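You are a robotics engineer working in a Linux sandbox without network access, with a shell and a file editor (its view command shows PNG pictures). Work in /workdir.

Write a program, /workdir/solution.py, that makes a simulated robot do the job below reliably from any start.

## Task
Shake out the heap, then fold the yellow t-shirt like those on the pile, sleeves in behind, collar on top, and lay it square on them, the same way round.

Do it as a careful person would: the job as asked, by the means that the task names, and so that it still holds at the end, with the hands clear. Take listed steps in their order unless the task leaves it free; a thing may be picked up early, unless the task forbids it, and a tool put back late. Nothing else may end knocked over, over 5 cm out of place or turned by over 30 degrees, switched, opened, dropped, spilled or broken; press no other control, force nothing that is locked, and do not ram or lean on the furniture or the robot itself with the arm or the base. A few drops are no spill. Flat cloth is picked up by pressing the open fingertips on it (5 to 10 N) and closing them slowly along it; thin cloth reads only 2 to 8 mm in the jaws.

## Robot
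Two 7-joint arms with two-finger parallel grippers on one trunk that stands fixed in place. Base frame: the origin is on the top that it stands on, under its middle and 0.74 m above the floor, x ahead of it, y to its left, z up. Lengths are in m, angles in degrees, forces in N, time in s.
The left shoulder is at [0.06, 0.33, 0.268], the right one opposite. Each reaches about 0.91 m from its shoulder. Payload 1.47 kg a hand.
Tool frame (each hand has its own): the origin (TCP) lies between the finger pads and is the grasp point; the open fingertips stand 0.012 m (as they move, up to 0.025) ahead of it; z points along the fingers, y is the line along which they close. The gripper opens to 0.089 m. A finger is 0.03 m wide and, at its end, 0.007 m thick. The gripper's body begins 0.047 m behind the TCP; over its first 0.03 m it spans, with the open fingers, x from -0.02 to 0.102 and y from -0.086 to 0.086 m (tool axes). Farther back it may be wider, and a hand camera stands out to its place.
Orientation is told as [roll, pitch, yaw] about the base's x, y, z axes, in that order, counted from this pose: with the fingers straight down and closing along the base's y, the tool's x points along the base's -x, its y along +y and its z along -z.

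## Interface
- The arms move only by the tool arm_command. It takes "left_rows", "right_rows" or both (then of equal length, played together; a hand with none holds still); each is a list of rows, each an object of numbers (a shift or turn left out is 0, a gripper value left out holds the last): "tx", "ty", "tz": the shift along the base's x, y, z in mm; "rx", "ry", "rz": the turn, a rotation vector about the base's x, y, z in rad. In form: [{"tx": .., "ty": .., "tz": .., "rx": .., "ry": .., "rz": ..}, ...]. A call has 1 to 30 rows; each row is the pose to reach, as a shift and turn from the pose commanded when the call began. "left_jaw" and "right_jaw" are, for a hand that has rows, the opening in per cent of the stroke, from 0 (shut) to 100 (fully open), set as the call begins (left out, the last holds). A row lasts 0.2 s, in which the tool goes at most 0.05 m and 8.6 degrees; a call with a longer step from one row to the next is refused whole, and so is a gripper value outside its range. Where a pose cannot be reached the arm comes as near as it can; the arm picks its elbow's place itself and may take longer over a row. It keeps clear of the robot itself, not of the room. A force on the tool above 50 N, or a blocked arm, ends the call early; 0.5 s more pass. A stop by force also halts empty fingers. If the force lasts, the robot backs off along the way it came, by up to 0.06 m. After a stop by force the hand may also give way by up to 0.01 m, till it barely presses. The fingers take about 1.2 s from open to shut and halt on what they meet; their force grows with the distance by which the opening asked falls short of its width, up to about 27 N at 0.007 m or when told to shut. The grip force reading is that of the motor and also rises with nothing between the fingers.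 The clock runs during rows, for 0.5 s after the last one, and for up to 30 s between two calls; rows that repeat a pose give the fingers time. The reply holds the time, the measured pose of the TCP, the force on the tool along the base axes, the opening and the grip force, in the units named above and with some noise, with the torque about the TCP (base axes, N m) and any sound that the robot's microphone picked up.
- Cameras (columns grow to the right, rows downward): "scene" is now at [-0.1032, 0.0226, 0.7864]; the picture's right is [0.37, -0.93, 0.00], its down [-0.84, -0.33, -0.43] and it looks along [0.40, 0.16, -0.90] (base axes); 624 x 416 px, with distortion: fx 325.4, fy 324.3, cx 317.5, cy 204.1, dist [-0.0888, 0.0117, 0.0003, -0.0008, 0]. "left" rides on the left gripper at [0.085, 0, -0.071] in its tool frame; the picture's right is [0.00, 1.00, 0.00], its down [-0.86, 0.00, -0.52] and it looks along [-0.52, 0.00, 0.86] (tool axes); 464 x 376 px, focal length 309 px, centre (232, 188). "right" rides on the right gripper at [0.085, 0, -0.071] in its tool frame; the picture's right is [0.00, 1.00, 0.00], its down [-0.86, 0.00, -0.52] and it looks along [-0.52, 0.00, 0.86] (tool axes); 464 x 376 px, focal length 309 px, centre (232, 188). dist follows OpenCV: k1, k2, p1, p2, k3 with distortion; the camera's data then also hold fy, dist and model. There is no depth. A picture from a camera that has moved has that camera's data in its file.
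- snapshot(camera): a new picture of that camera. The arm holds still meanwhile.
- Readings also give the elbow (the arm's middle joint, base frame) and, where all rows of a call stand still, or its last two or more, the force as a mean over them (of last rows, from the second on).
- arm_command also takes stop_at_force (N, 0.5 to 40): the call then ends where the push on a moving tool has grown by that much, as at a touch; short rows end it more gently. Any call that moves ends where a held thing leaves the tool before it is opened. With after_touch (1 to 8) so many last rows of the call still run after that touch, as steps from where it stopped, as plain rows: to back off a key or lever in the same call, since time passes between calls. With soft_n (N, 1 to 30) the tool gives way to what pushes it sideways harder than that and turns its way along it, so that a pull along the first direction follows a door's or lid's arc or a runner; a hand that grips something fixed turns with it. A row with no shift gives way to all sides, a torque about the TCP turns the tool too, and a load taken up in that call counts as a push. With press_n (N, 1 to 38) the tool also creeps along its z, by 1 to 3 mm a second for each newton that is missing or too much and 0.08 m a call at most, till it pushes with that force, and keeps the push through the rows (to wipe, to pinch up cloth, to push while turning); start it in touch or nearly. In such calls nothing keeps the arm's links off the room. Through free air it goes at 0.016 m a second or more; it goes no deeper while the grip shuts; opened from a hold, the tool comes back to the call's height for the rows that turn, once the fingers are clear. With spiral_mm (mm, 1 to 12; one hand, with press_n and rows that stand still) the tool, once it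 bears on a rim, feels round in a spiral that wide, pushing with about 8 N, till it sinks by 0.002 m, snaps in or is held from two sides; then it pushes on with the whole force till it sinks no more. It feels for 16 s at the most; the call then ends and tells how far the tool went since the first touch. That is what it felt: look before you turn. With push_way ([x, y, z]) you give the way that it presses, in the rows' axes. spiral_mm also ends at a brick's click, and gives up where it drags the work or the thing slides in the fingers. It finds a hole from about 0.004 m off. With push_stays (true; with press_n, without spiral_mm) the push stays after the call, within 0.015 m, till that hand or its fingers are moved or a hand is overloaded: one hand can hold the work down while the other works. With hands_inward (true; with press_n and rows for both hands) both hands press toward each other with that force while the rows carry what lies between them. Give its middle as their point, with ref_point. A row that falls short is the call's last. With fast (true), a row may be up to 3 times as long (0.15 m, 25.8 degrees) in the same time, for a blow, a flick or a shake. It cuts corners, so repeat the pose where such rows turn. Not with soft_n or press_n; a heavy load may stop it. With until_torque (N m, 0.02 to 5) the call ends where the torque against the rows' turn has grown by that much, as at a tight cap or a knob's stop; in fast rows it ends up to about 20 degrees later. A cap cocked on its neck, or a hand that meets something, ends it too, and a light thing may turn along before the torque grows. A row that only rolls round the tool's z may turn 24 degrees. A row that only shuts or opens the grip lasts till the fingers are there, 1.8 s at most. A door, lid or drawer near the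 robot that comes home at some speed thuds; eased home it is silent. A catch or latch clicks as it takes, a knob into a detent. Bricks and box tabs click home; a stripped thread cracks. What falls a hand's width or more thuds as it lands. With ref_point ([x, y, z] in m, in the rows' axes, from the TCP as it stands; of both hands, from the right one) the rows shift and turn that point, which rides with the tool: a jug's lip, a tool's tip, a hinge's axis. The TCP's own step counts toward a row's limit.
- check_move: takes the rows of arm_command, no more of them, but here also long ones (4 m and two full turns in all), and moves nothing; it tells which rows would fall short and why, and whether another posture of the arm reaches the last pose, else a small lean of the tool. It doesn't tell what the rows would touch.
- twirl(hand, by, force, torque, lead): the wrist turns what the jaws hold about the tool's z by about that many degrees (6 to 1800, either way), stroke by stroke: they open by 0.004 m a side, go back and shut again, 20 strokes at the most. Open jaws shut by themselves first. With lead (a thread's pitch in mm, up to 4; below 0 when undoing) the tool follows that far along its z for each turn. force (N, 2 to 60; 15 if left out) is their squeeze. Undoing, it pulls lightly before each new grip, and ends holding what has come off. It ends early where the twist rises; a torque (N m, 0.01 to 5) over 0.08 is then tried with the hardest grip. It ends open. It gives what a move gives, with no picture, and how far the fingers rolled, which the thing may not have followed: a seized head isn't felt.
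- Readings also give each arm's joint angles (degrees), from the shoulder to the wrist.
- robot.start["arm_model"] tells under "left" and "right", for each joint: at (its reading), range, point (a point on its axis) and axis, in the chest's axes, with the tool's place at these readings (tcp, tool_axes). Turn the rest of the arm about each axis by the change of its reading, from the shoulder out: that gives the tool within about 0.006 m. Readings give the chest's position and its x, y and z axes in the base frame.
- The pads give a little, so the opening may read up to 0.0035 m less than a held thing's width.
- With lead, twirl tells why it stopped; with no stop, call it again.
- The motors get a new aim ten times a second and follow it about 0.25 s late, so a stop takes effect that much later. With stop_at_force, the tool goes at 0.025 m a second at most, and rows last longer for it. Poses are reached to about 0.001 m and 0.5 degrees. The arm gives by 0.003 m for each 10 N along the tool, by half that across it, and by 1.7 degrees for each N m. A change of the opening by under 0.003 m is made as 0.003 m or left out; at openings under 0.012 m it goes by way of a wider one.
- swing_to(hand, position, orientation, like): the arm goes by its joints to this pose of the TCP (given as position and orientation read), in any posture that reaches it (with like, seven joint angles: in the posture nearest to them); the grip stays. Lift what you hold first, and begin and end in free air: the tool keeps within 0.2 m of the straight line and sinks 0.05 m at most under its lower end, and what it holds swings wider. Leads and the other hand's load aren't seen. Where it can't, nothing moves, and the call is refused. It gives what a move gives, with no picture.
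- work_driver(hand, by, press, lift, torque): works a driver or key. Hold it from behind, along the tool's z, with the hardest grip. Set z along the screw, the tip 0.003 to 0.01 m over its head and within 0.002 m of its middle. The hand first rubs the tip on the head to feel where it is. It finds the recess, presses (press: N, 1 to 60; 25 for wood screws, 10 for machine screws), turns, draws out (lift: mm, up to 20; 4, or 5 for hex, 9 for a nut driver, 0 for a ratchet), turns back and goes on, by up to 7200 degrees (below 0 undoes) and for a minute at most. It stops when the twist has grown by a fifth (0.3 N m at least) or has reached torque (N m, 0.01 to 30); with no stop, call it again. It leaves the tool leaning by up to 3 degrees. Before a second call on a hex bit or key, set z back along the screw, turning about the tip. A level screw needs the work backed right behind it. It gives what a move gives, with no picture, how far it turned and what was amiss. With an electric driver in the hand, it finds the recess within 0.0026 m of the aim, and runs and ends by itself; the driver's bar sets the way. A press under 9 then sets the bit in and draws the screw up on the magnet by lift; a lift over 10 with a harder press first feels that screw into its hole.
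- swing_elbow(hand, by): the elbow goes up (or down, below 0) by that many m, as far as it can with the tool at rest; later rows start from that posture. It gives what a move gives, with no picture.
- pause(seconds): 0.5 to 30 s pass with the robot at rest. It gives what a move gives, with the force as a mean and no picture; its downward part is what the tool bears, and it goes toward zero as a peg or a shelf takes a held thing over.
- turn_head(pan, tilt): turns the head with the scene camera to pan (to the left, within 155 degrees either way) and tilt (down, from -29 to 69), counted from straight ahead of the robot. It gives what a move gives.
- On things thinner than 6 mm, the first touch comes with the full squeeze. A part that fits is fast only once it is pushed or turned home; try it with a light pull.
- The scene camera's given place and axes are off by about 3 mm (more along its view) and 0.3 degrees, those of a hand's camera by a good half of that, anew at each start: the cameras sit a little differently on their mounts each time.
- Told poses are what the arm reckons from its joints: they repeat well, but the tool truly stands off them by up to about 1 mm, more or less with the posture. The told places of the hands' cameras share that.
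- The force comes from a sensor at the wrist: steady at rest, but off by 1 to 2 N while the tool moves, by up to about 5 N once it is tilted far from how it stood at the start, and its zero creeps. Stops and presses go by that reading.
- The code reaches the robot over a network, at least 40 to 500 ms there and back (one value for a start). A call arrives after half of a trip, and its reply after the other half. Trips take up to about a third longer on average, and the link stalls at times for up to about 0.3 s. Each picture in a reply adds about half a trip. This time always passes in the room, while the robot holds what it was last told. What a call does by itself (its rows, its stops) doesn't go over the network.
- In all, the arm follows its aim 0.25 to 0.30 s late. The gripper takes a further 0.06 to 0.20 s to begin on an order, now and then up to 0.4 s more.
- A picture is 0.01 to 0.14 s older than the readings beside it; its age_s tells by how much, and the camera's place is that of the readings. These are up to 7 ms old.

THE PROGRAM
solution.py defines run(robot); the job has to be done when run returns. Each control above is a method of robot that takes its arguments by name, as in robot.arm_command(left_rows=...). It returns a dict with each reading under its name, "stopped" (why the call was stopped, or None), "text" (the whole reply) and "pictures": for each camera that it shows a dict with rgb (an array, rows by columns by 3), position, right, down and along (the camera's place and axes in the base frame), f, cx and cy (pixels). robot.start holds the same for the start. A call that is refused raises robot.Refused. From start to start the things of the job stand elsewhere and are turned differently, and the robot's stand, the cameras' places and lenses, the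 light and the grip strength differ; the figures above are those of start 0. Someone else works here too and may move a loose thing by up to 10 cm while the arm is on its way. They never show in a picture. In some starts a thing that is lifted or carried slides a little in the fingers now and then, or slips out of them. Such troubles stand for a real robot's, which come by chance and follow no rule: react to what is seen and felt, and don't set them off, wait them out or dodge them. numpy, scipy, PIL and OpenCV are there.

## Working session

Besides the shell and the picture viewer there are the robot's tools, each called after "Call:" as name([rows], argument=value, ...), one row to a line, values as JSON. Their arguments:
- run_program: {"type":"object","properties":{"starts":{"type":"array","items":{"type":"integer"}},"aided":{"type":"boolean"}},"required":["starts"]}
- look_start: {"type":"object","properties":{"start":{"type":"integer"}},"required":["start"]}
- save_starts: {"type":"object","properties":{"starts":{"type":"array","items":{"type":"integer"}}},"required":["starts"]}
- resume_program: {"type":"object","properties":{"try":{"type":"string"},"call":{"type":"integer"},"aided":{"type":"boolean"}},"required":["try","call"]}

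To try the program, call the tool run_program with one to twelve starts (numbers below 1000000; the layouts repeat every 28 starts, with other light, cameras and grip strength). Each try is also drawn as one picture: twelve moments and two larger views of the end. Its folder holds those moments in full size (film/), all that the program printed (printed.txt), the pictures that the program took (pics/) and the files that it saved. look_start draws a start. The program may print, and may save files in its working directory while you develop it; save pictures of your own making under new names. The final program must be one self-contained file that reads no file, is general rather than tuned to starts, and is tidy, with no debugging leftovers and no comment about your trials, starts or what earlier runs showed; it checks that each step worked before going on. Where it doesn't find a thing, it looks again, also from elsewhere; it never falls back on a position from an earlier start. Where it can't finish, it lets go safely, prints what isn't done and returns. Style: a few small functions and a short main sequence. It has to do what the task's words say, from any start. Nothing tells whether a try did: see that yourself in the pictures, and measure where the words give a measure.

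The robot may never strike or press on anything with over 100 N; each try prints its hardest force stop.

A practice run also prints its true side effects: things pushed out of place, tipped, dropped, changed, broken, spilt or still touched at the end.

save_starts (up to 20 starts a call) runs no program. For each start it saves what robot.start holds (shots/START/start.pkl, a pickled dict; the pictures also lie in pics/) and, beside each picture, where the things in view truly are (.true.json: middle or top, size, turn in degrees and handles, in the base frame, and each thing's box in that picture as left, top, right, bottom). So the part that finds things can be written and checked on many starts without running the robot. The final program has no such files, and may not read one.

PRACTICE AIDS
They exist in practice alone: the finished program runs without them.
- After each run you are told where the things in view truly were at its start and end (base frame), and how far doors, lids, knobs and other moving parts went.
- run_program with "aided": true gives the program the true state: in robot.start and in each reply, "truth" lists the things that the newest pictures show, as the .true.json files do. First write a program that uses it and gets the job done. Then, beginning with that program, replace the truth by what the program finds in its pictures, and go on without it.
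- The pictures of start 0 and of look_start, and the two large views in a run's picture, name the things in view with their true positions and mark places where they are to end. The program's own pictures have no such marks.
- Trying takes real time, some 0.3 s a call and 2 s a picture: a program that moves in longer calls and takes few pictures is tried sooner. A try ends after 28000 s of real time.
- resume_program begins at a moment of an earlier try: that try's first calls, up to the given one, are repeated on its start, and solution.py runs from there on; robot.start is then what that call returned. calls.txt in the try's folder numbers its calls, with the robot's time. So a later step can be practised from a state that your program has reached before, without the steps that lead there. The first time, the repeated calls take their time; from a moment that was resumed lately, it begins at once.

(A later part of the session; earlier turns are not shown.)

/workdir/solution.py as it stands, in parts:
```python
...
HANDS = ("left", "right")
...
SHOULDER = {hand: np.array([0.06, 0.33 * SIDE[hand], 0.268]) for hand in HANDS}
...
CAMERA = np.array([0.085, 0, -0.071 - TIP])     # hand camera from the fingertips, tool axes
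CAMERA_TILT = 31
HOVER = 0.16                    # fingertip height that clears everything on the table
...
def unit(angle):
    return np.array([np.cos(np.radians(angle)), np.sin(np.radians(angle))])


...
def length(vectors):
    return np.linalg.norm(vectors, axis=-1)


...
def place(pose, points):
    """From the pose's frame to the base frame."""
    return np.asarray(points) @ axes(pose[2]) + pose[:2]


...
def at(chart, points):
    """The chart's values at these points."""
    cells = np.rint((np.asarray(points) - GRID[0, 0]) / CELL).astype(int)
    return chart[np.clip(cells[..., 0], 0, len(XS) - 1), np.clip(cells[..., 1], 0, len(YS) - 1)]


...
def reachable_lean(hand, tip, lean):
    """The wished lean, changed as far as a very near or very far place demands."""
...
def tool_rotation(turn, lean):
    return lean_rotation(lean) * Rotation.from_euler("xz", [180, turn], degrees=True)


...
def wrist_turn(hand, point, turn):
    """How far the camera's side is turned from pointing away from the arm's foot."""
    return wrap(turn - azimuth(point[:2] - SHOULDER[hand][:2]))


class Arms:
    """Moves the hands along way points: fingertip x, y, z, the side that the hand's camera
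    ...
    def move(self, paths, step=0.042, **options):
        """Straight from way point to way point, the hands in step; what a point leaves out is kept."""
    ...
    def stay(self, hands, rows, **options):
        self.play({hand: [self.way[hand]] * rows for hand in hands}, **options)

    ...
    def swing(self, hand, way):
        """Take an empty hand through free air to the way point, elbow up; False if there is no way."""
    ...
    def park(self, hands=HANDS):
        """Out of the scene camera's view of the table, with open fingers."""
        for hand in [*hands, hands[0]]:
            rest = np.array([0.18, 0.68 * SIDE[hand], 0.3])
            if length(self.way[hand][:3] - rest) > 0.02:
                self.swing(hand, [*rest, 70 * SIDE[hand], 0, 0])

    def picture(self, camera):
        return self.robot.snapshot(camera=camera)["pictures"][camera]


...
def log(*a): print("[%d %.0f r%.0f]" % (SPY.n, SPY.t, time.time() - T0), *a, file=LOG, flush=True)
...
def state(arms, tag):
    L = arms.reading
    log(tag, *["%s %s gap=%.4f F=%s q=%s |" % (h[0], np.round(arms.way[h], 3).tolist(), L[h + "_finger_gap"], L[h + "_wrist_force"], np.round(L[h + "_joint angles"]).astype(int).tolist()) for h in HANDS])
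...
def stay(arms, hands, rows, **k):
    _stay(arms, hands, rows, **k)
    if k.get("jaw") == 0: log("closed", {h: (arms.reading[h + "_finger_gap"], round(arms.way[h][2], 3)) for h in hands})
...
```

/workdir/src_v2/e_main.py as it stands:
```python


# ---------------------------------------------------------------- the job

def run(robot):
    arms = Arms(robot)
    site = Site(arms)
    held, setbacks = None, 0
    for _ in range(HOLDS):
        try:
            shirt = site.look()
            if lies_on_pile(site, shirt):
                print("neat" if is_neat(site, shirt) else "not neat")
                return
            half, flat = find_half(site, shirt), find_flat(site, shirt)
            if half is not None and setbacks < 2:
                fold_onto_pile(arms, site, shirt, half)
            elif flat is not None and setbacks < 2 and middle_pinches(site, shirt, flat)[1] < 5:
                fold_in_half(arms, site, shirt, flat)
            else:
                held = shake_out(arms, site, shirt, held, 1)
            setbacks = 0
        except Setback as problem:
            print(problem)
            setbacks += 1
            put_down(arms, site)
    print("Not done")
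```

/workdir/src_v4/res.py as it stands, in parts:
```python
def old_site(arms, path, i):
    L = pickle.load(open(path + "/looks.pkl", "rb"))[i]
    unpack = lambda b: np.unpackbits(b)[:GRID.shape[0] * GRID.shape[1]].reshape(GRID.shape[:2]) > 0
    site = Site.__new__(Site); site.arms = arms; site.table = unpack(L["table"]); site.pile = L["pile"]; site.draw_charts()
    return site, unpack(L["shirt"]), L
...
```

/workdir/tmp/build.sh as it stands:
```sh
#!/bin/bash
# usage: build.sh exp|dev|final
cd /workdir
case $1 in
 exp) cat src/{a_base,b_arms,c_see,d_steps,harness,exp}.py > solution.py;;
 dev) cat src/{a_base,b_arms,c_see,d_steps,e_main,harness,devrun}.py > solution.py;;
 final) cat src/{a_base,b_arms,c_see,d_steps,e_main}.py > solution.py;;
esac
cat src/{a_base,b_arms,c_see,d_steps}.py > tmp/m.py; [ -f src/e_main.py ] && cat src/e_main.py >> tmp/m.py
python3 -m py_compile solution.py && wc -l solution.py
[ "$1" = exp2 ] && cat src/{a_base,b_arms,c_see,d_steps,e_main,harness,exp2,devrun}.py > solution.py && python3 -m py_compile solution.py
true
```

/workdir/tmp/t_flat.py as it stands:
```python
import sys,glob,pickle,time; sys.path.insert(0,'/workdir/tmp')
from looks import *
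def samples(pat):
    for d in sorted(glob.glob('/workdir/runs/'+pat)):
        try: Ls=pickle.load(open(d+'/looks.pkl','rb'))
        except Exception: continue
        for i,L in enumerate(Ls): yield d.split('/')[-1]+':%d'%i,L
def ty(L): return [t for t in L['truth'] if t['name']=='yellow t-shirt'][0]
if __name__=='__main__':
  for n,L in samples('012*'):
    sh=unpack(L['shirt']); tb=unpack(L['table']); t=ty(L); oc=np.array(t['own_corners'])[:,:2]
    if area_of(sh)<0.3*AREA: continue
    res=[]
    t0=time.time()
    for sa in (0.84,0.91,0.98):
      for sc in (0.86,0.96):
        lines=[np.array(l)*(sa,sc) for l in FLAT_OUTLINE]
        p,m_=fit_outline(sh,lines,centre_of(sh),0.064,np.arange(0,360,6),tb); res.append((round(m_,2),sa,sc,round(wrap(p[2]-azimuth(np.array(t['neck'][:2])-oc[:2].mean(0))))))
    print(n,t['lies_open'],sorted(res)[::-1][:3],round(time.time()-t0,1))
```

Call:
run_program(starts=[280,281,282,284,286,287,288,290,291,293,294,295], aided=true)

```text
start 280: the program ran to its end; ended at 283 s after 110 calls; force stops 0; side effects: none; picture: runs/026_start280/film.png
truly, at the start (base frame, m): yellow t-shirt middle [0.213, 0.093, 0.028], its own corners (two of the hem, then the upper outer ends) [[0.227, 0.029, 0.002], [0.291, 0.095, 0.002], [0.3, 0.135, 0.001], [0.162, 0.015, 0.001]], the middle of its top edge [0.184, 0.19, 0.002], 20% lying open; folded red t-shirt middle [0.451, 0.178, 0.039], turned 49.0 degrees; folded blue t-shirt middle [0.446, 0.191, 0.018], turned 46.0 degrees; bamboo board middle [0.449, 0.185, 0.004], turned 48.0 degrees
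truly, at the end (base frame, m): yellow t-shirt middle [0.457, 0.173, 0.063], its own corners (two of the hem, then the upper outer ends) [[0.379, 0.226, 0.051], [0.417, 0.245, 0.051], [0.434, 0.157, 0.051], [0.453, 0.227, 0.066]], the middle of its top edge [0.367, 0.249, 0.051], 29% lying open
Done: the shirt lies folded on the pile.

start 281: the program ran to its end; ended at 559 s after 283 calls; force stops 0; side effects: none; picture: runs/026_start281/film.png
truly, at the start (base frame, m): yellow t-shirt middle [0.229, 0.05, 0.028], its own corners (two of the hem, then the upper outer ends) [[0.268, -0.002, 0.002], [0.298, 0.085, 0.002], [0.29, 0.125, 0.001], [0.214, -0.042, 0.001]], the middle of its top edge [0.162, 0.127, 0.002], 21% lying open; folded red t-shirt middle [0.495, 0.1, 0.039], turned 44.0 degrees; folded blue t-shirt middle [0.495, 0.114, 0.018], turned 41.0 degrees; bamboo board middle [0.493, 0.107, 0.004], turned 42.0 degrees
truly, at the end (base frame, m): yellow t-shirt middle [0.294, -0.137, 0.009], its own corners (two of the hem, then the upper outer ends) [[0.188, -0.241, 0.006], [0.318, -0.022, 0.002], [0.355, 0.025, 0.014], [0.144, -0.265, 0.001]], the middle of its top edge [0.212, -0.04, 0.002], 53% lying open
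Trying again: the hands cannot get to the cloth
Trying again: the hands cannot get to the cloth
Trying again: the fingers did not catch the cloth
Trying again: the hands cannot get to the cloth
Not done: the shirt does not lie neatly folded on the pile.

start 282: the program ran to its end; ended at 240 s after 108 calls; force stops 0; side effects: none; picture: runs/026_start282/film.png
truly, at the start (base frame, m): yellow t-shirt middle [0.276, 0.153, 0.028], its own corners (two of the hem, then the upper outer ends) [[0.287, 0.089, 0.002], [0.354, 0.152, 0.002], [0.365, 0.191, 0.001], [0.22, 0.079, 0.001]], the middle of its top edge [0.253, 0.253, 0.002], 21% lying open; folded red t-shirt middle [0.507, 0.25, 0.039], turned 29.0 degrees; folded blue t-shirt middle [0.51, 0.262, 0.018], turned 26.0 degrees; bamboo board middle [0.507, 0.257, 0.004], turned 27.0 degrees
truly, at the end (base frame, m): yellow t-shirt middle [0.515, 0.25, 0.062], its own corners (two of the hem, then the upper outer ends) [[0.45, 0.325, 0.052], [0.501, 0.322, 0.051], [0.487, 0.239, 0.05], [0.54, 0.294, 0.062]], the middle of its top edge [0.452, 0.348, 0.051], 29% lying open
Done: the shirt lies folded on the pile.

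start 284: the program ran to its end; ended at 229 s after 111 calls; force stops 0; side effects: none; picture: runs/026_start284/film.png
truly, at the start (base frame, m): yellow t-shirt middle [0.184, 0.061, 0.028], its own corners (two of the hem, then the upper outer ends) [[0.225, 0.01, 0.002], [0.253, 0.097, 0.002], [0.244, 0.137, 0.001], [0.172, -0.032, 0.001]], the middle of its top edge [0.115, 0.136, 0.002], 20% lying open; folded red t-shirt middle [0.481, 0.177, 0.039], turned 25.0 degrees; folded blue t-shirt middle [0.483, 0.187, 0.018], turned 23.0 degrees; bamboo board middle [0.482, 0.184, 0.004], turned 24.0 degrees
truly, at the end (base frame, m): yellow t-shirt middle [0.487, 0.175, 0.063], its own corners (two of the hem, then the upper outer ends) [[0.441, 0.249, 0.054], [0.481, 0.256, 0.051], [0.474, 0.161, 0.051], [0.474, 0.221, 0.071]], the middle of its top edge [0.435, 0.282, 0.051], 30% lying open
Done: the shirt lies folded on the pile.

start 286: the program ran to its end; ended at 248 s after 108 calls; force stops 0; side effects: none; picture: runs/026_start286/film.png
truly, at the start (base frame, m): yellow t-shirt middle [0.331, 0.049, 0.028], its own corners (two of the hem, then the upper outer ends) [[0.357, -0.011, 0.002], [0.407, 0.066, 0.002], [0.408, 0.107, 0.001], [0.296, -0.037, 0.001]], the middle of its top edge [0.284, 0.139, 0.002], 20% lying open; folded red t-shirt middle [0.569, 0.199, 0.039], turned 36.0 degrees; folded blue t-shirt middle [0.573, 0.216, 0.018], turned 34.0 degrees; bamboo board middle [0.568, 0.206, 0.004], turned 35.0 degrees
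truly, at the end (base frame, m): yellow t-shirt middle [0.576, 0.197, 0.063], its own corners (two of the hem, then the upper outer ends) [[0.493, 0.256, 0.051], [0.55, 0.26, 0.051], [0.548, 0.186, 0.051], [0.588, 0.243, 0.067]], the middle of its top edge [0.502, 0.288, 0.051], 29% lying open
Done: the shirt lies folded on the pile.

start 287: the program ran to its end; ended at 230 s after 106 calls; force stops 0; side effects: none; picture: runs/026_start287/film.png
truly, at the start (base frame, m): yellow t-shirt middle [0.327, 0.007, 0.028], its own corners (two of the hem, then the upper outer ends) [[0.361, -0.049, 0.002], [0.399, 0.035, 0.002], [0.394, 0.075, 0.005], [0.304, -0.083, 0.001]], the middle of its top edge [0.267, 0.09, 0.002], 20% lying open; folded red t-shirt middle [0.532, 0.112, 0.039], turned 55.0 degrees; folded blue t-shirt middle [0.522, 0.121, 0.018], turned 52.0 degrees; bamboo board middle [0.528, 0.118, 0.004], turned 54.0 degrees
truly, at the end (base frame, m): yellow t-shirt middle [0.537, 0.108, 0.064], its own corners (two of the hem, then the upper outer ends) [[0.428, 0.112, 0.054], [0.479, 0.15, 0.051], [0.506, 0.108, 0.053], [0.52, 0.127, 0.067]], the middle of its top edge [0.436, 0.168, 0.051], 29% lying open
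Done: the shirt lies folded on the pile.

start 288: the program ran to its end; ended at 248 s after 108 calls; force stops 0; side effects: none; picture: runs/026_start288/film.png
truly, at the start (base frame, m): yellow t-shirt middle [0.412, -0.04, 0.028], its own corners (two of the hem, then the upper outer ends) [[0.456, 0.008, 0.002], [0.365, 0.021, 0.002], [0.327, 0.006, 0.001], [0.505, -0.037, 0.001]], the middle of its top edge [0.349, -0.121, 0.002], 20% lying open; folded red t-shirt middle [0.248, 0.143, 0.039], turned 137.0 degrees; folded blue t-shirt middle [0.235, 0.14, 0.018], turned 134.0 degrees; bamboo board middle [0.241, 0.14, 0.004], turned 135.0 degrees
truly, at the end (base frame, m): yellow t-shirt middle [0.253, 0.144, 0.063], its own corners (two of the hem, then the upper outer ends) [[0.198, 0.094, 0.051], [0.17, 0.112, 0.055], [0.265, 0.079, 0.068], [0.246, 0.141, 0.051]], the middle of its top edge [0.166, 0.064, 0.051], 30% lying open
Done: the shirt lies folded on the pile.

start 290: the program ran to its end; ended at 227 s after 108 calls; force stops 0; side effects: none; picture: runs/026_start290/film.png
truly, at the start (base frame, m): yellow t-shirt middle [0.162, 0.069, 0.028], its own corners (two of the hem, then the upper outer ends) [[0.192, 0.011, 0.002], [0.236, 0.091, 0.002], [0.235, 0.132, 0.001], [0.132, -0.019, 0.001]], the middle of its top edge [0.109, 0.156, 0.002], 20% lying open; folded red t-shirt middle [0.487, 0.258, 0.039], turned 54.0 degrees; folded blue t-shirt middle [0.478, 0.268, 0.018], turned 51.0 degrees; bamboo board middle [0.484, 0.265, 0.004], turned 52.0 degrees
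truly, at the end (base frame, m): yellow t-shirt middle [0.495, 0.261, 0.062], its own corners (two of the hem, then the upper outer ends) [[0.384, 0.288, 0.051], [0.439, 0.31, 0.051], [0.486, 0.255, 0.054], [0.495, 0.314, 0.06]], the middle of its top edge [0.396, 0.321, 0.051], 30% lying open
Done: the shirt lies folded on the pile.

start 291: the program ran to its end; ended at 261 s after 109 calls; force stops 0; side effects: none; picture: runs/026_start291/film.png
truly, at the start (base frame, m): yellow t-shirt middle [0.187, 0.007, 0.028], its own corners (two of the hem, then the upper outer ends) [[0.193, -0.058, 0.002], [0.264, -0.001, 0.002], [0.279, 0.038, 0.001], [0.126, -0.064, 0.001]], the middle of its top edge [0.17, 0.108, 0.002], 21% lying open; folded red t-shirt middle [0.528, 0.171, 0.039], turned 43.0 degrees; folded blue t-shirt middle [0.528, 0.186, 0.018], turned 41.0 degrees; bamboo board middle [0.526, 0.179, 0.004], turned 42.0 degrees
truly, at the end (base frame, m): yellow t-shirt middle [0.533, 0.171, 0.062], its own corners (two of the hem, then the upper outer ends) [[0.46, 0.221, 0.057], [0.499, 0.246, 0.051], [0.508, 0.153, 0.051], [0.539, 0.226, 0.065]], the middle of its top edge [0.453, 0.256, 0.05], 30% lying open
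Done: the shirt lies folded on the pile.

start 293: the program ran to its end; ended at 238 s after 109 calls; force stops 0; side effects: none; picture: runs/026_start293/film.png
truly, at the start (base frame, m): yellow t-shirt middle [0.161, 0.086, 0.028], its own corners (two of the hem, then the upper outer ends) [[0.182, 0.024, 0.002], [0.238, 0.097, 0.002], [0.243, 0.138, 0.001], [0.118, 0.004, 0.001]], the middle of its top edge [0.122, 0.181, 0.002], 21% lying open; folded red t-shirt middle [0.477, 0.183, 0.039], turned 46.0 degrees; folded blue t-shirt middle [0.475, 0.196, 0.018], turned 44.0 degrees; bamboo board middle [0.475, 0.19, 0.004], turned 45.0 degrees
truly, at the end (base frame, m): yellow t-shirt middle [0.486, 0.18, 0.063], its own corners (two of the hem, then the upper outer ends) [[0.413, 0.206, 0.062], [0.448, 0.226, 0.06], [0.448, 0.187, 0.051], [0.499, 0.226, 0.061]], the middle of its top edge [0.382, 0.252, 0.051], 31% lying open
Done: the shirt lies folded on the pile.

start 294: the program ran to its end; ended at 225 s after 106 calls; force stops 0; side effects: none; picture: runs/026_start294/film.png
truly, at the start (base frame, m): yellow t-shirt middle [0.365, 0.04, 0.028], its own corners (two of the hem, then the upper outer ends) [[0.416, -0.001, 0.002], [0.424, 0.091, 0.002], [0.407, 0.128, 0.001], [0.373, -0.053, 0.001]], the middle of its top edge [0.281, 0.099, 0.002], 21% lying open; folded red t-shirt middle [0.597, 0.171, 0.039], turned 46.0 degrees; folded blue t-shirt middle [0.595, 0.184, 0.018], turned 43.0 degrees; bamboo board middle [0.595, 0.178, 0.004], turned 45.0 degrees
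truly, at the end (base frame, m): yellow t-shirt middle [0.606, 0.175, 0.063], its own corners (two of the hem, then the upper outer ends) [[0.524, 0.212, 0.06], [0.564, 0.224, 0.051], [0.578, 0.157, 0.051], [0.595, 0.226, 0.061]], the middle of its top edge [0.521, 0.26, 0.049], 29% lying open
Done: the shirt lies folded on the pile.

start 295: the program ran to its end; ended at 229 s after 108 calls; force stops 0; side effects: none; picture: runs/026_start295/film.png
truly, at the start (base frame, m): yellow t-shirt middle [0.321, 0.035, 0.028], its own corners (two of the hem, then the upper outer ends) [[0.338, -0.029, 0.002], [0.398, 0.04, 0.002], [0.406, 0.08, 0.001], [0.273, -0.045, 0.001]], the middle of its top edge [0.288, 0.131, 0.002], 21% lying open; folded red t-shirt middle [0.567, 0.201, 0.039], turned 53.0 degrees; folded blue t-shirt middle [0.559, 0.211, 0.018], turned 50.0 degrees; bamboo board middle [0.564, 0.208, 0.004], turned 52.0 degrees
truly, at the end (base frame, m): yellow t-shirt middle [0.575, 0.2, 0.063], its own corners (two of the hem, then the upper outer ends) [[0.476, 0.225, 0.051], [0.521, 0.255, 0.051], [0.556, 0.189, 0.052], [0.566, 0.235, 0.061]], the middle of its top edge [0.487, 0.278, 0.051], 30% lying open
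Done: the shirt lies folded on the pile.
```

```bash
cd /workdir && python3 tmp/packets.py '026_*' && cp tmp/a.png tmp/p.png && python3 tmp/seq.py '026_*' && python3 tmp/looks.py runs/026_start281
```

```text
280 0:a21 S0+S1 0.44 | 1:a57 H1+H0(hem) 0.30 | 2:a76 MID | 3:a53 CREASE | 4:a31
281 0:a21 S0+S1 0.43 | 1:a62 H1+H0(hem) 0.28 | 2:a83 MID | 3:a54 CREASE !the hands cannot g | 4:a54 CREASE !the hands cannot g | 5:a54 | 6:a34 N+H0 !the fingers did no | 7:a34 N+H0 0.39 | 8:a67 S0+H1(hem) 0.34 | 9:a84 MID | 10:a54 CREASE !the hands cannot g | 11:a53
282 0:a21 S0+S1 0.43 | 1:a66 H1+H0(hem) 0.29 | 2:a84 MID | 3:a52 CREASE | 4:a30
284 0:a21 S0+S1 0.43 | 1:a58 H1+H0(hem) 0.30 | 2:a73 MID | 3:a54 CREASE | 4:a30
286 0:a21 S0+S1 0.43 | 1:a65 H1+H0(hem) 0.28 | 2:a82 MID | 3:a53 CREASE | 4:a30
287 0:a20 S0+S1 0.41 | 1:a60 H1+H0(hem) 0.29 | 2:a75 MID | 3:a50 CREASE | 4:a30
288 0:a21 S0+S1 0.42 | 1:a68 H1+H0(hem) 0.28 | 2:a93 MID | 3:a54 CREASE | 4:a30
290 0:a21 S0+S1 0.43 | 1:a66 H1+H0(hem) 0.29 | 2:a82 MID | 3:a53 CREASE | 4:a32
291 0:a20 S0+S1 0.43 | 1:a63 H1+H0(hem) 0.27 | 2:a77 MID | 3:a54 CREASE | 4:a30
293 0:a20 S0+S1 0.43 | 1:a55 H1+H0(hem) 0.29 | 2:a71 MID | 3:a54 CREASE | 4:a31
294 0:a21 S0+S1 0.43 | 1:a67 H1+H0(hem) 0.28 | 2:a87 MID | 3:a55 CREASE | 4:a30
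295 0:a21 S0+S1 0.43 | 1:a64 H1+H0(hem) 0.30 | 2:a84 MID | 3:a52 CREASE | 4:a31
```

View /workdir/tmp/p.png

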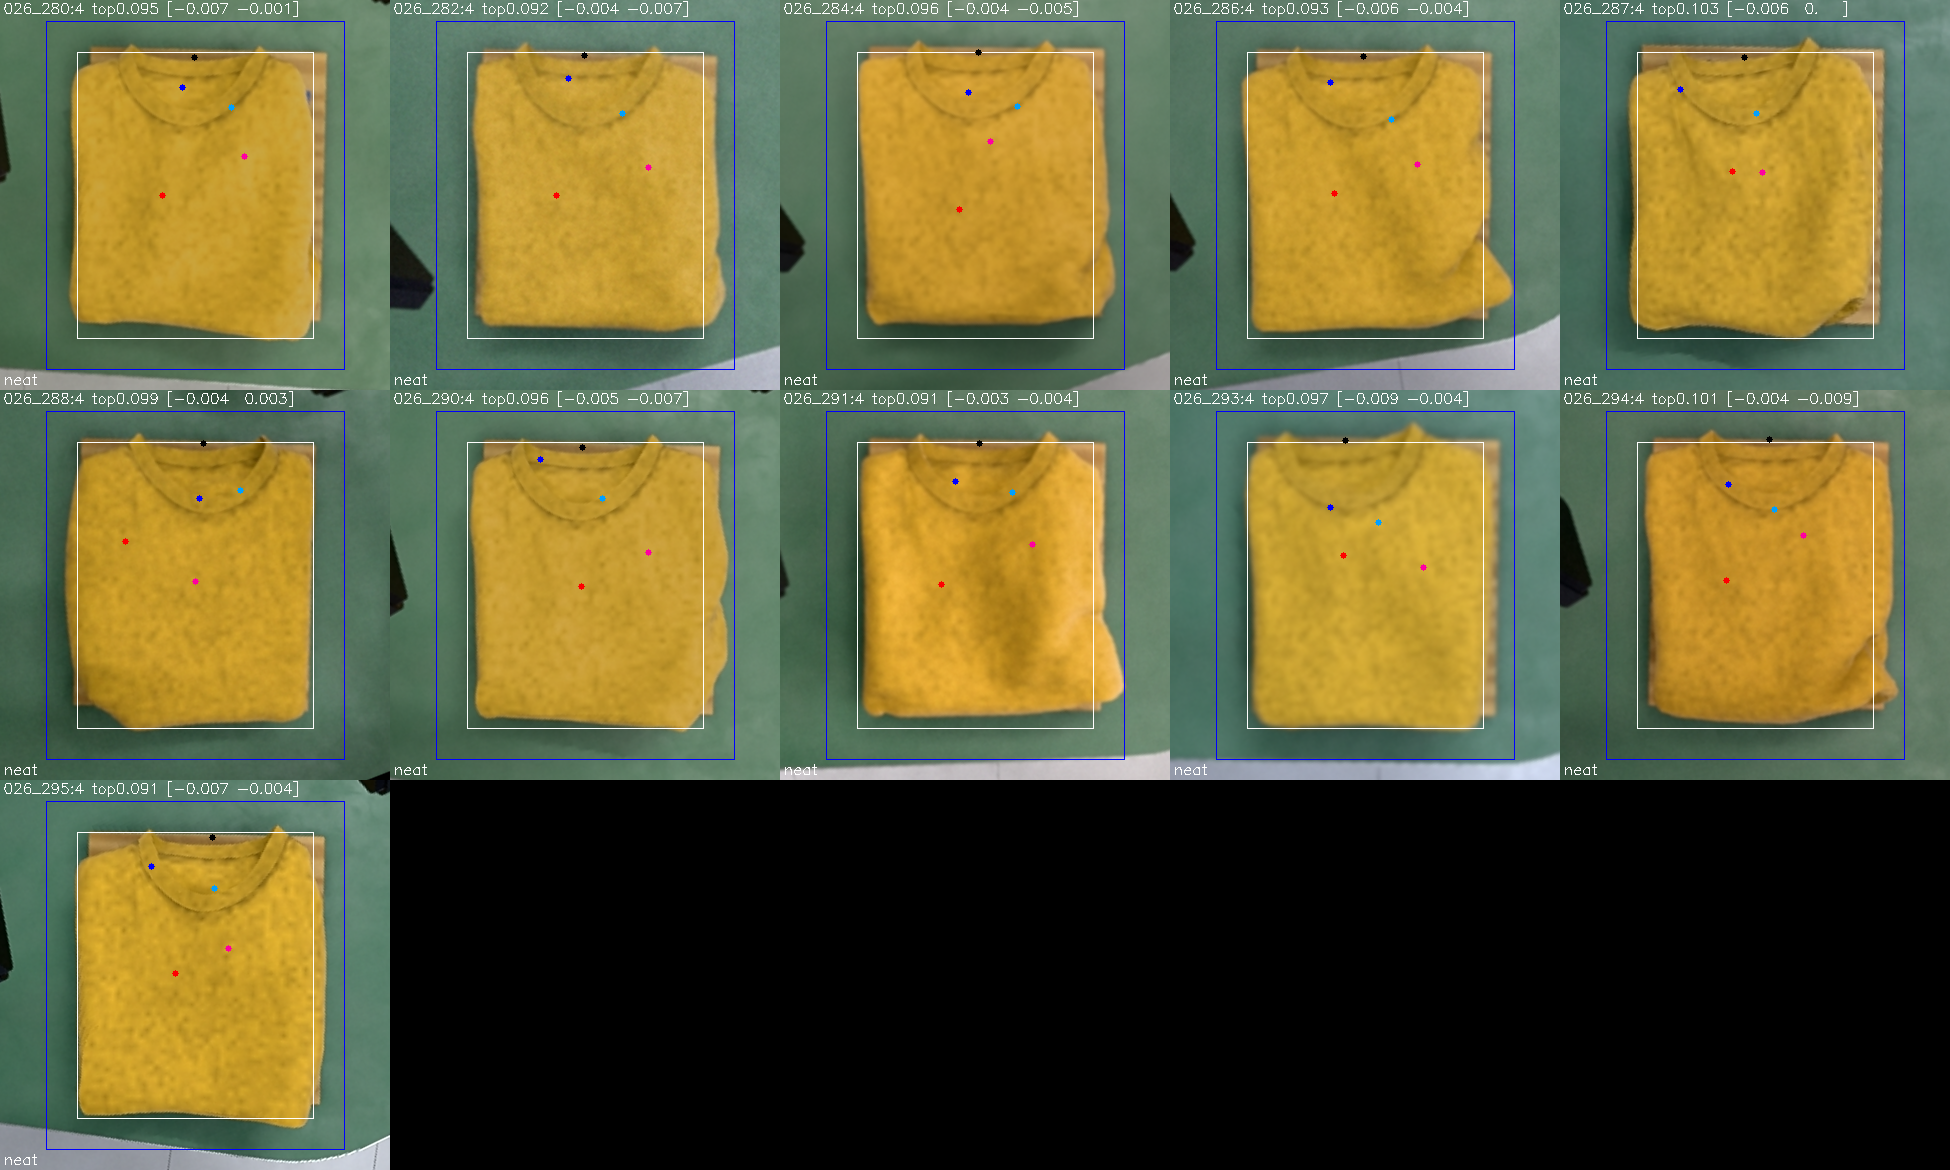

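View /workdir/tmp/a.png

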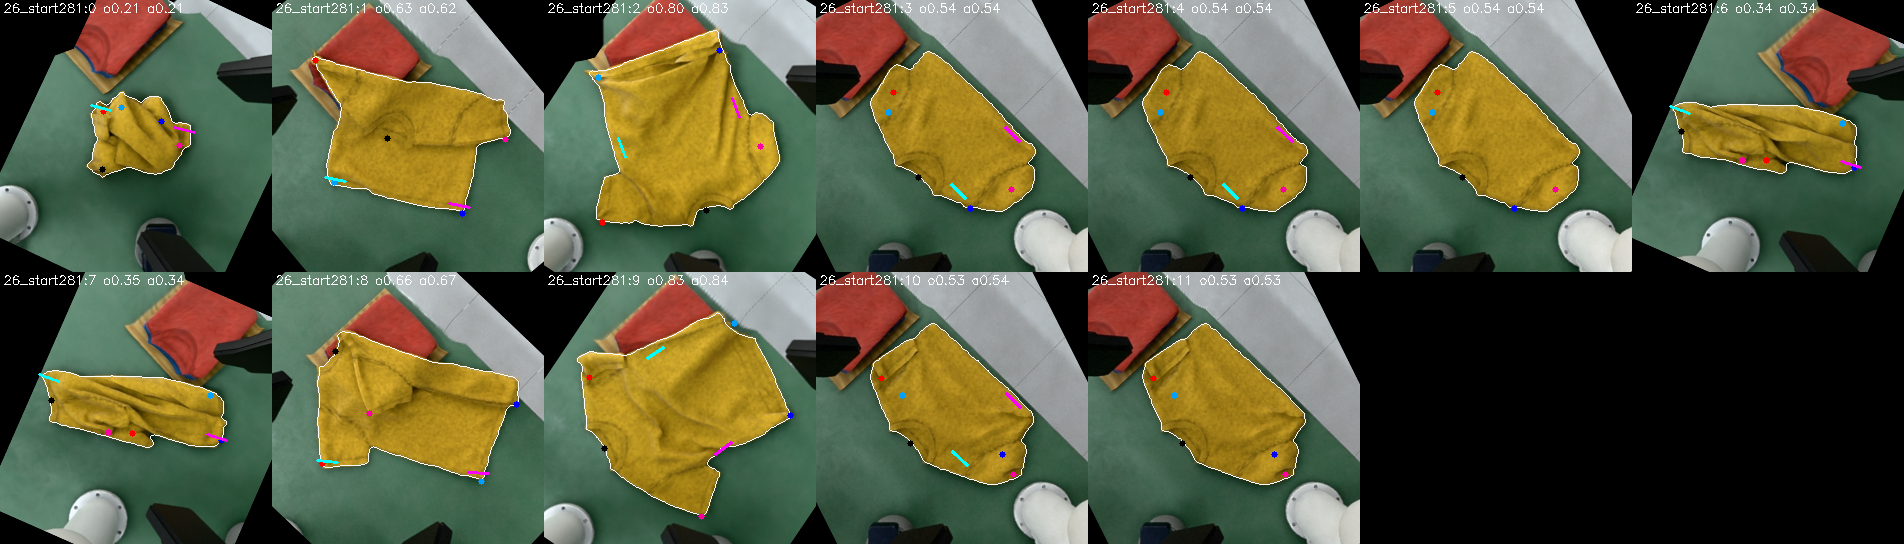

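```bash
cd /workdir && awk '/LOOK 2/,/LOOK 4/' runs/026_start281/log.txt | cut -c1-330
```

```text
[60 128 r604] LOOK 2 area 0.83 pile [0.499, 0.099, 134.0] {'top_z': 0.085, 'lies_open': 0.8} [('red', [0.495, 0.1], 134), ('blue', [0.495, 0.114], 131), ('bamb', [0.493, 0.107], 132)]
[60 128 r604] fit_outline -> [[0.322, 0.056, 199.5], 0.671]
[60 128 r604] find_seam -> [[0.154, 0.014], 0.84]
[60 128 r604] fit_outline -> [[0.312, 0.052, 199.5], 0.765]
[60 128 r604] find_seam -> [[0.144, 0.014], 0.854]
[60 128 r605] fit_outline -> [[0.297, 0.047, 199.5], 0.585]
[60 128 r605] find_seam -> [[0.129, 0.018], 0.796]
[60 128 r605] find_flat -> [[0.327, 0.057, 199.5], False]
[60 128 r605] middle_pinches -> [{'left': [0.283, 0.183, 199.5], 'right': [0.371, -0.068, 199.5]}, 0.012]
[60 128 r605] middle_pinches -> [{'left': [0.283, 0.183, 199.5], 'right': [0.371, -0.068, 199.5]}, 0.012]
[60 128 r605] plan_lay -> [[0.34, -0.17, -45.0], 1.0]
[60 128 r605] TAKE {'left': [0.283, 0.183, 199.5], 'right': [0.371, -0.068, 199.5]} 45.0
[68 147 r712] closed {'left': (0.0052, np.float64(0.002)), 'right': (0.0043, np.float64(0.002))}
[68 147 r712] after pinch l [0.283, 0.182, 0.002, 109.5, 0.0, -0.0] gap=0.0052 F=[-0.5, -0.6, 5.5] q=[-22, -21, 67, 167, 44, 28, 112] | r [0.373, -0.066, 0.002, 109.3, 0.061, 0.127] gap=0.0043 F=[-0.6, -0.9, 8.1] q=[37, 11, 2, 142, -1, 26, -68] |
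[70 151 r744]   TEXT swing_elbow ['left hand out of reach, approached as far as the arm can: row 1']
[70 151 r744] elbows [[-14.0, -51.0, 29.0, 133.0], [36.0, -14.0, 4.0, 114.0]] [[10.0, -44.0, 15.0, 134.0], [36.0, -14.0, 4.0, 114.0]]
[72 154 r756] after pull_taut l [0.278, 0.194, 0.313, 109.6, 0.0, 0.0] gap=0.0032 F=[0.3, -0.6, -0.6] q=[10, -45, 14, 135, 10, 90, 129] | r [0.375, -0.078, 0.313, 109.4, 0.0, 0.0] gap=0.0040 F=[-0.1, 0.0, 0.0] q=[35, -15, 3, 114, 1, 80, -72] |
[73 159 r795] before let_go l [0.442, -0.068, 0.014, 44.952, 0.0, 0.0] gap=0.0032 F=[-0.1, -0.5, 0.0] q=[32, 32, 16, 109, -12, 42, 99] | r [0.238, -0.272, 0.01, 44.752, 0.0, 0.0] gap=0.0040 F=[0.0, 0.0, 1.1] q=[4, -20, 17, 173, 10, 40, -33] |
[80 171 r832] fit_outline -> [[0.496, 0.099, 134.5], 0.911]
[80 171 r832] find_seam -> [[0.042, 0.001], 0.992]
[80 171 r832] find_seam -> [[0.048, 0.035], 0.399]
[83 179 r840] LOOK 3 area 0.54 pile [0.499, 0.099, 134.0] {'top_z': 0.028, 'lies_open': 0.54} [('red', [0.495, 0.1], 134), ('blue', [0.495, 0.114], 131), ('bamb', [0.493, 0.107], 132)]
[83 179 r840] fit_outline -> [[0.367, -0.204, 136.5], 0.779]
[83 179 r840] find_seam -> [[0.167, 0.015], 0.941]
[83 179 r840] find_half -> [0.362, -0.209, 136.5]
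[83 179 r840] find_flat -> [None, False]
[86 184 r847] fit_outline -> [[0.499, 0.099, 134.5], 0.902]
[86 184 r847] find_seam -> [[0.046, 0.012], 1.0]
[86 184 r847] find_seam -> [[0.036, 0.042], 0.361]
[86 184 r847] TAKE {'left': [0.167, -0.144, 226.5], 'right': [0.293, -0.263, 226.5]} 134.5
[89 188 r851] REFUSED swing_to {'hand': 'right', 'position': [0.293, -0.263, 0.184], 'orientation': [0.0, 0.0, 136.5], 'like': [16.052, 0.0, 0.0, 100.0, 0.0, 80.0, 59.552]} it found no way there; nothing moved
[93 196 r861] REFUSED swing_to {'hand': 'right', 'position': [0.293, -0.263, 0.184], 'orientation': [0.0, 0.0, -43.5], 'like': [16.052, 0.0, 0.0, 100.0, 0.0, 80.0, -120.448]} it found no way there; nothing moved
[94 200 r865] SETBACK ('the hands cannot get to the cloth',) ['run:929', 'fold:907', 'fold_onto_pile:861', 'take:1005', 'take:562', 'hover_over:540']
[94 200 r865] before put_down l [0.18, 0.679, 0.3, 70.2, 0.094, -0.034] gap=0.0887 F=[0.6, -0.8, -0.4] q=[-69, -21, -2, 122, -1, 79, 0] | r [0.18, -0.68, 0.3, -69.9, 0.282, 0.103] gap=0.0887 F=[0.0, -0.4, 0.4] q=[-68, -21, -2, 122, -1, 79, -1] |
[103 208 r876] fit_outline -> [[0.497, 0.1, 135.0], 0.913]
[103 208 r876] find_seam -> [[0.043, 0.002], 0.98]
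[103 208 r876] find_seam -> [[0.052, 0.029], 0.331]
[106 215 r884] LOOK 4 area 0.54 pile [0.499, 0.099, 134.5] {'top_z': 0.028, 'lies_open': 0.54} [('red', [0.495, 0.1], 134), ('blue', [0.495, 0.114], 131), ('bamb', [0.493, 0.107], 132)]
```

```bash
cd /workdir && cat tmp/t_half.py tmp/t_see.py; python3 tmp/t_corner.py '026_*'
```

```text
import sys; sys.path.insert(0,'/workdir/tmp')
from t_plan import *
def terms(s,pose,sense,span,hang,spots,first):
    lying = s.cloth_cost + 150*s.drape
    covered = lattice(-sense*np.linspace(0,hang,7),np.linspace(-.17,.17,9))
    T={'cloth':(s.cloth_cost,covered),'drape':(150*s.drape,covered),'drape2':(10*s.drape,covered[-2:]),'edge':(lack(s.from_edge,0,.04),lattice([0],np.linspace(-span,span,9)/2)),'pileend':(lack(s.from_pile,0.075,0.012).clip(max=12),lattice([0],np.linspace(-span,span,9)/2))}
    for h,sp in zip(HANDS,spots):
        T['pinch'+h[0]]=(s.pinch_cost[h],sp); T['hand'+h[0]]=(2*s.hand_cost[h],lattice(-sense*np.linspace(-.03,hang,6),[SIDE[h]*span/2]))
    o={k:round(float(at(c,place(pose,np.reshape(p,(-1,2)))).mean()),2) for k,(c,p) in T.items()}
    o['ang']=round(0.15*(pose[2]/60)**4+(wrap(pose[2]+90*sense+90*SIDE[first]-90)/85)**6,2)
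    return round(sum(o.values()),2),o
for k,old in ((19,None),(26,[.32,-.15,-35]),(13,[.33,-.07,-25]),(25,[.36,-.17,-55]),(1,None),(22,None)):
    s=site_of(k); first=collar_hand(s)
    opts=[(1,-(crease_spots(e,first)-(0.03,0))) for e in crease_sides(s)]
    print(k,first,crease_sides(s),np.round(s.pile,2))
    for o in opts:
        pose,sense=plan_lay(s,.29,.215,[o],True,lambda angle:(wrap(angle+90+90*SIDE[first]-90)/85)**6)
        print('  new',np.round(pose,2),terms(s,pose,1,.29,.215,o[1],first))
        if old: print('  old',old,terms(s,np.array(old),1,.29,.215,o[1],first))
import sys; sys.path.insert(0,'/workdir/tmp')
from t_flat import *
import m
def site_from(L):
    s=Site.__new__(Site); s.table=unpack(L['table']); s.pile=L['pile']; s.draw_charts()
    s.lengthwise=max(np.diff(cv2.boxPoints(cv2.minAreaRect(contour_of(s.table))),axis=0),key=length)[::-1]; return s
def reshirt(L,s):
    view=from_above(L['picture'],s.drape+0.005)
    return Shirt(filled(contour_of(tidy(is_yellow(view,s)|is_hidden(view)&unpack(L['shirt'])))),view,L['picture'])
TR=[]
for nm in('fit_outline','find_seam'):
    def w(f):
        def g(*a,**k): r=f(*a,**k); TR.append(round(r[1],2)); return r
        return g
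    setattr(m,nm,w(getattr(m,nm)))
if __name__=='__main__':
  ims=[]
  for n,L in samples(sys.argv[1]):
    i=int(n.split(':')[1])
    if len(sys.argv)>2 and str(i) not in sys.argv[2]: continue
    s=site_from(L); sh=reshirt(L,s); t0=time.time(); L['shirt']=np.packbits(sh.mask); TR.clear()
    if lies_on_pile(s,sh): kind='packet %s'%is_neat(s,sh); L['pinches']=None
    elif (h:=find_half(s,sh)) is not None: kind='half'; L['pinches']={'left':np.array([*place(h,(0.012,CREASE)),h[2]+90]),'right':np.array([*place(h,(0.185,CREASE)),h[2]+90])}
    elif (f:=find_flat(s,sh)) is not None: L['pinches'],c=middle_pinches(s,sh,f); kind='flat %.1f'%c
    else:
        held=None if i==0 else np.array(ty(L)['own_corners'])[2:,:2] if i==1 else np.array(ty(L)['own_corners'])[:2,:2]
        sp,hem=choose_corners(s,sh,held); l=azimuth(sp['left']-sp['right']); L['pinches']={h:closing_way(s,sp[h],l) for h in HANDS}; kind='hem' if hem else 'any'
    print(n,kind,TR,'axis %.0f'%(azimuth(s.lengthwise)%180),'%.1fs'%(time.time()-t0))
    ims.append(tile(L,n[9:]+' '+kind,half=0.15 if i==0 else 0.28,px=0.0024*(0.15/0.28 if i==0 else 1))[:232,:232])
  ims+=[ims[0]*0]*(-len(ims)%8)
  cv2.imwrite('/workdir/tmp/a.png',np.vstack([np.hstack(ims[i:i+8]) for i in range(0,len(ims),8)]))
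026_start280 side 1.0 far len 0.251 near 0.080 far edge [-0.096 -0.096 -0.094 -0.092] near edge [0.098 0.095 0.095 0.098] ends [-0.1    0.116] [-0.114  0.114]
026_start282 side 1.0 far len 0.249 near 0.078 far edge [-0.105 -0.103 -0.103 -0.102] near edge [0.084 0.084 0.085 0.088] ends [-0.103  0.118] [-0.106  0.115]
026_start284 side 1.0 far len 0.251 near 0.082 far edge [-0.101 -0.105 -0.102 -0.099] near edge [0.084 0.085 0.089 0.091] ends [-0.1    0.119] [-0.1    0.119]
026_start286 side 1.0 far len 0.254 near 0.074 far edge [-0.109 -0.098 -0.097 -0.093] near edge [0.088 0.089 0.093 0.096] ends [-0.107  0.113] [-0.103  0.115]
026_start287 side 1.0 far len 0.260 near 0.064 far edge [-0.085 -0.095 -0.097 -0.096] near edge [0.098 0.097 0.097 0.099] ends [-0.104  0.112] [-0.111  0.12 ]
026_start288 side -1.0 far len 0.251 near 0.075 far edge [-0.087 -0.1   -0.101 -0.096] near edge [0.087 0.089 0.091 0.093] ends [-0.107  0.114] [-0.113  0.116]
026_start290 side 1.0 far len 0.256 near 0.077 far edge [-0.101 -0.111 -0.112 -0.104] near edge [0.087 0.086 0.087 0.09 ] ends [-0.105  0.113] [-0.113  0.115]
026_start291 side 1.0 far len 0.256 near 0.079 far edge [-0.114 -0.109 -0.099 -0.1  ] near edge [0.087 0.086 0.087 0.09 ] ends [-0.102  0.115] [-0.1    0.116]
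026_start293 side 1.0 far len 0.257 near 0.076 far edge [-0.093 -0.098 -0.101 -0.1  ] near edge [0.088 0.087 0.089 0.092] ends [-0.111  0.117] [-0.113  0.124]
026_start294 side 1.0 far len 0.255 near 0.079 far edge [-0.105 -0.104 -0.108 -0.106] near edge [0.081 0.08  0.082 0.085] ends [-0.106  0.119] [-0.105  0.115]
026_start295 side 1.0 far len 0.257 near 0.068 far edge [-0.095 -0.101 -0.102 -0.099] near edge [0.092 0.092 0.093 0.094] ends [-0.11   0.112] [-0.118  0.114]
```

```bash
cd /workdir && cat src/res.py; tail -5 runs/026_start286/calls.txt; for s in 286 291 294 287; do grep -n "let_go\|LOOK 4" runs/026_start$s/log.txt | tail -2 | cut -c1-250; done
```

```text
def old_site(arms, path, i):
    L = pickle.load(open(path + "/looks.pkl", "rb"))[i]
    unpack = lambda b: np.unpackbits(b)[:GRID.shape[0] * GRID.shape[1]].reshape(GRID.shape[:2]) > 0
    site = Site.__new__(Site); site.arms = arms; site.table = unpack(L["table"]); site.pile = L["pile"]; site.draw_charts()
    return site, unpack(L["shirt"]), L
def peek(arms, tag, cams=("scene",)):
    for c in cams:
        arms.picture(c)
        log(tag, c, [(t["name"][:10], t["centre"], t.get("yaw")) for t in SPY.truth])
def run(robot):
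    global SPY
    SPY = Spy(robot)
    try: main(SPY)
    except (Setback, robot.Refused) as e:
        log(traceback.format_exc()); print("aborted", repr(e))
104 242.4 s swing_to
105 242.7 s snapshot
106 245.7 s swing_to
107 246.0 s snapshot
108 248.0 s swing_to
75:[98 229 r1077] before let_go l [0.469, 0.217, 0.068, -52.576, 0.863, -1.145] gap=0.0067 F=[0.9, 0.1, 0.3] q=[45, 4, -30, 138, 4, 37, -40] | r [0.573, 0.078, 0.068, -52.776, -0.863, 1.145] gap=0.0043 F=[0.7, 0.3, 0.6] q=[10, 54, 45, 73, -36, 67, 10
76:[108 248 r1130] LOOK 4 area 0.30 pile [0.571, 0.195, 127.0] {'top_z': 0.093, 'lies_open': 0.29} [('red', [0.569, 0.199], 126), ('blue', [0.573, 0.216], 124), ('bamb', [0.568, 0.206], 125)]
70:[99 241 r1168] before let_go l [0.43, 0.178, 0.068, -45.714, 1.136, -1.176] gap=0.0068 F=[0.0, -0.6, 0.0] q=[38, -1, -16, 144, 0, 36, -24] | r [0.549, 0.054, 0.068, -45.609, -1.136, 1.176] gap=0.0040 F=[0.0, 0.5, 0.8] q=[9, 44, 39, 86, -28, 60, 10
71:[109 261 r1215] LOOK 4 area 0.30 pile [0.532, 0.17, 134.0] {'top_z': 0.091, 'lies_open': 0.3} [('red', [0.528, 0.171], 133), ('blue', [0.528, 0.186], 131), ('bamb', [0.526, 0.179], 132)]
72:[96 209 r1003] before let_go l [0.498, 0.175, 0.068, -42.923, 1.126, -1.068] gap=0.0053 F=[0.3, -0.1, 0.1] q=[35, 10, -16, 130, 5, 39, -28] | r [0.624, 0.056, 0.068, -42.722, -1.126, 1.068] gap=0.0036 F=[-0.2, 0.5, 0.6] q=[25, 54, 16, 60, -12, 68,
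73:[106 225 r1061] LOOK 4 area 0.30 pile [0.602, 0.171, 136.5] {'top_z': 0.101, 'lies_open': 0.29} [('red', [0.597, 0.171], 136), ('blue', [0.595, 0.184], 133), ('bamb', [0.595, 0.178], 135)]
66:[96 214 r1105] before let_go l [0.427, 0.099, 0.068, -34.843, 1.319, -0.907] gap=0.0064 F=[0.9, 0.5, 0.0] q=[32, 4, 0, 137, 0, 37, -3] | r [0.57, 0.001, 0.068, -34.951, -1.319, 0.907] gap=0.0033 F=[-0.4, 0.8, 0.7] q=[15, 37, 22, 91, -13, 56, 75] |
67:[106 230 r1159] LOOK 4 area 0.30 pile [0.532, 0.109, 145.5] {'top_z': 0.103, 'lies_open': 0.29} [('red', [0.532, 0.112], 145), ('blue', [0.522, 0.121], 142), ('bamb', [0.528, 0.118], 144)]
```

View /workdir/runs/026_start286/film.png

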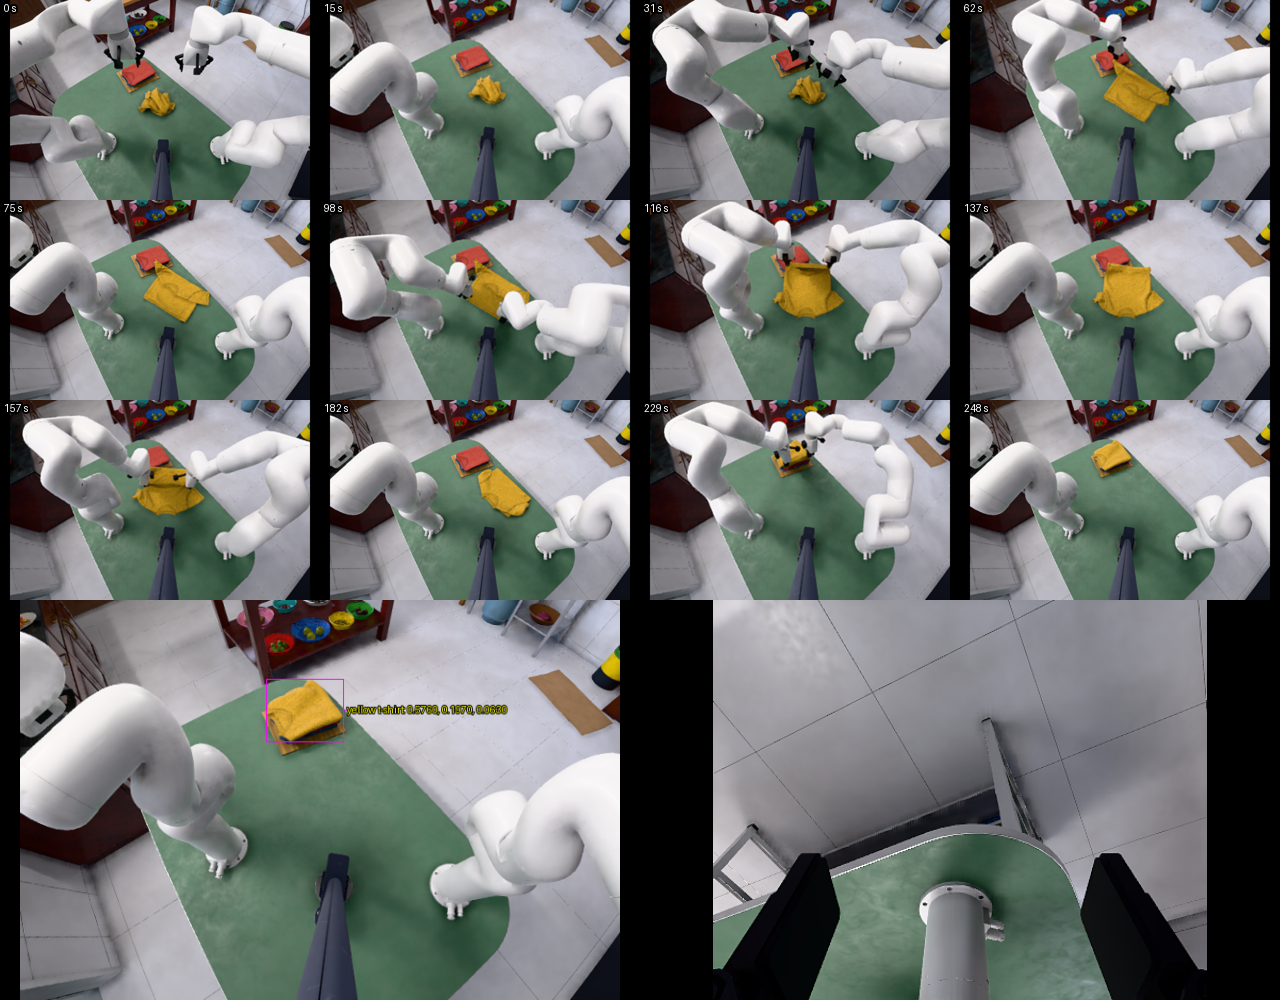

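```bash
cd /workdir && cat > src/exp3.py <<'EOF'
SRC = {286: "026", 291: "026", 294: "026", 287: "026", 282: "026"}
def side_picture(arms, target, frm, elev, dist, name):
    look = -np.array([*unit(frm) * np.cos(np.radians(elev)), np.sin(np.radians(elev))])
    lean = -unit(frm) * (90 - elev - CAMERA_TILT)
    tip = np.array(target) - look * dist - tool_rotation(frm, lean).apply(CAMERA)
    for hand in sorted(HANDS, key=lambda h: length(tip - SHOULDER[h])):
        if length(reachable_lean(hand, tip, lean) - lean) < 8 and arms.swing(hand, [*tip, frm, *lean]):
            p = arms.picture(hand); arms.park([hand])
            cv2.imwrite(name + ".png", p["rgb"][..., ::-1]); return
    log("no side picture")
def main(robot):
    arms = Arms(robot)
    site, mask, L = old_site(arms, "/workdir/runs/%s_start%d" % (SRC[START], START), 4)
    side_picture(arms, [*place(site.pile, (-0.1, 0)), 0.06], site.pile[2] + 180, 25, 0.27, "side0")
    side = 1
    for goal in (0.097, 0.085):
        spot = place(site.pile, (-0.08, -side * 0.14)); end = place(site.pile, (-0.08, -side * (goal + 0.007)))
        hand = min(HANDS, key=lambda hand: at(site.hand_cost[hand], spot))
        turn = min(site.pile[2] + np.array([0, 180]), key=lambda t: abs(wrist_turn(hand, spot, t)))
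        assert arms.swing(hand, [*spot, HOVER, turn, 0, 0])
        arms.move({hand: [*spot, 0.056]}, jaw=0)
        arms.stay([hand], 2)
        arms.move({hand: [*end, 0.056]}, step=0.01)
        state(arms, "poked")
        arms.move({hand: [[*spot, 0.056], [*spot, HOVER]]})
        arms.stay([hand], 1, jaw=100)
        shirt = site.look()
        side_picture(arms, [*place(site.pile, (-0.1, 0)), 0.06], site.pile[2] + 180, 25, 0.27, "side%d" % (goal * 1000))
EOF
cat >> tmp/build.sh <<'EOF'
[ "$1" = res ] && cat src/{a_base,b_arms,c_see,d_steps,e_main,harness,$2,res}.py > solution.py && python3 -m py_compile solution.py
true
EOF
bash tmp/build.sh res exp3
```

```text
1014 solution.py
```

Call:
resume_program(try="026_start286", call=108, aided=true)

```text
start 286: the program ran to its end; ended at 290 s after 22 calls; force stops 0; side effects: none; picture: runs/027_start286/film.png
truly, at the start (base frame, m): yellow t-shirt middle [0.331, 0.049, 0.028], its own corners (two of the hem, then the upper outer ends) [[0.357, -0.011, 0.002], [0.407, 0.066, 0.002], [0.408, 0.107, 0.001], [0.296, -0.037, 0.001]], the middle of its top edge [0.284, 0.139, 0.002], 20% lying open; folded red t-shirt middle [0.569, 0.199, 0.039], turned 36.0 degrees; folded blue t-shirt middle [0.573, 0.216, 0.018], turned 34.0 degrees; bamboo board middle [0.568, 0.206, 0.004], turned 35.0 degrees
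truly, at the end (base frame, m): yellow t-shirt middle [0.575, 0.196, 0.062], its own corners (two of the hem, then the upper outer ends) [[0.493, 0.257, 0.051], [0.55, 0.259, 0.051], [0.547, 0.186, 0.051], [0.588, 0.243, 0.067]], the middle of its top edge [0.502, 0.288, 0.051], 29% lying open
```

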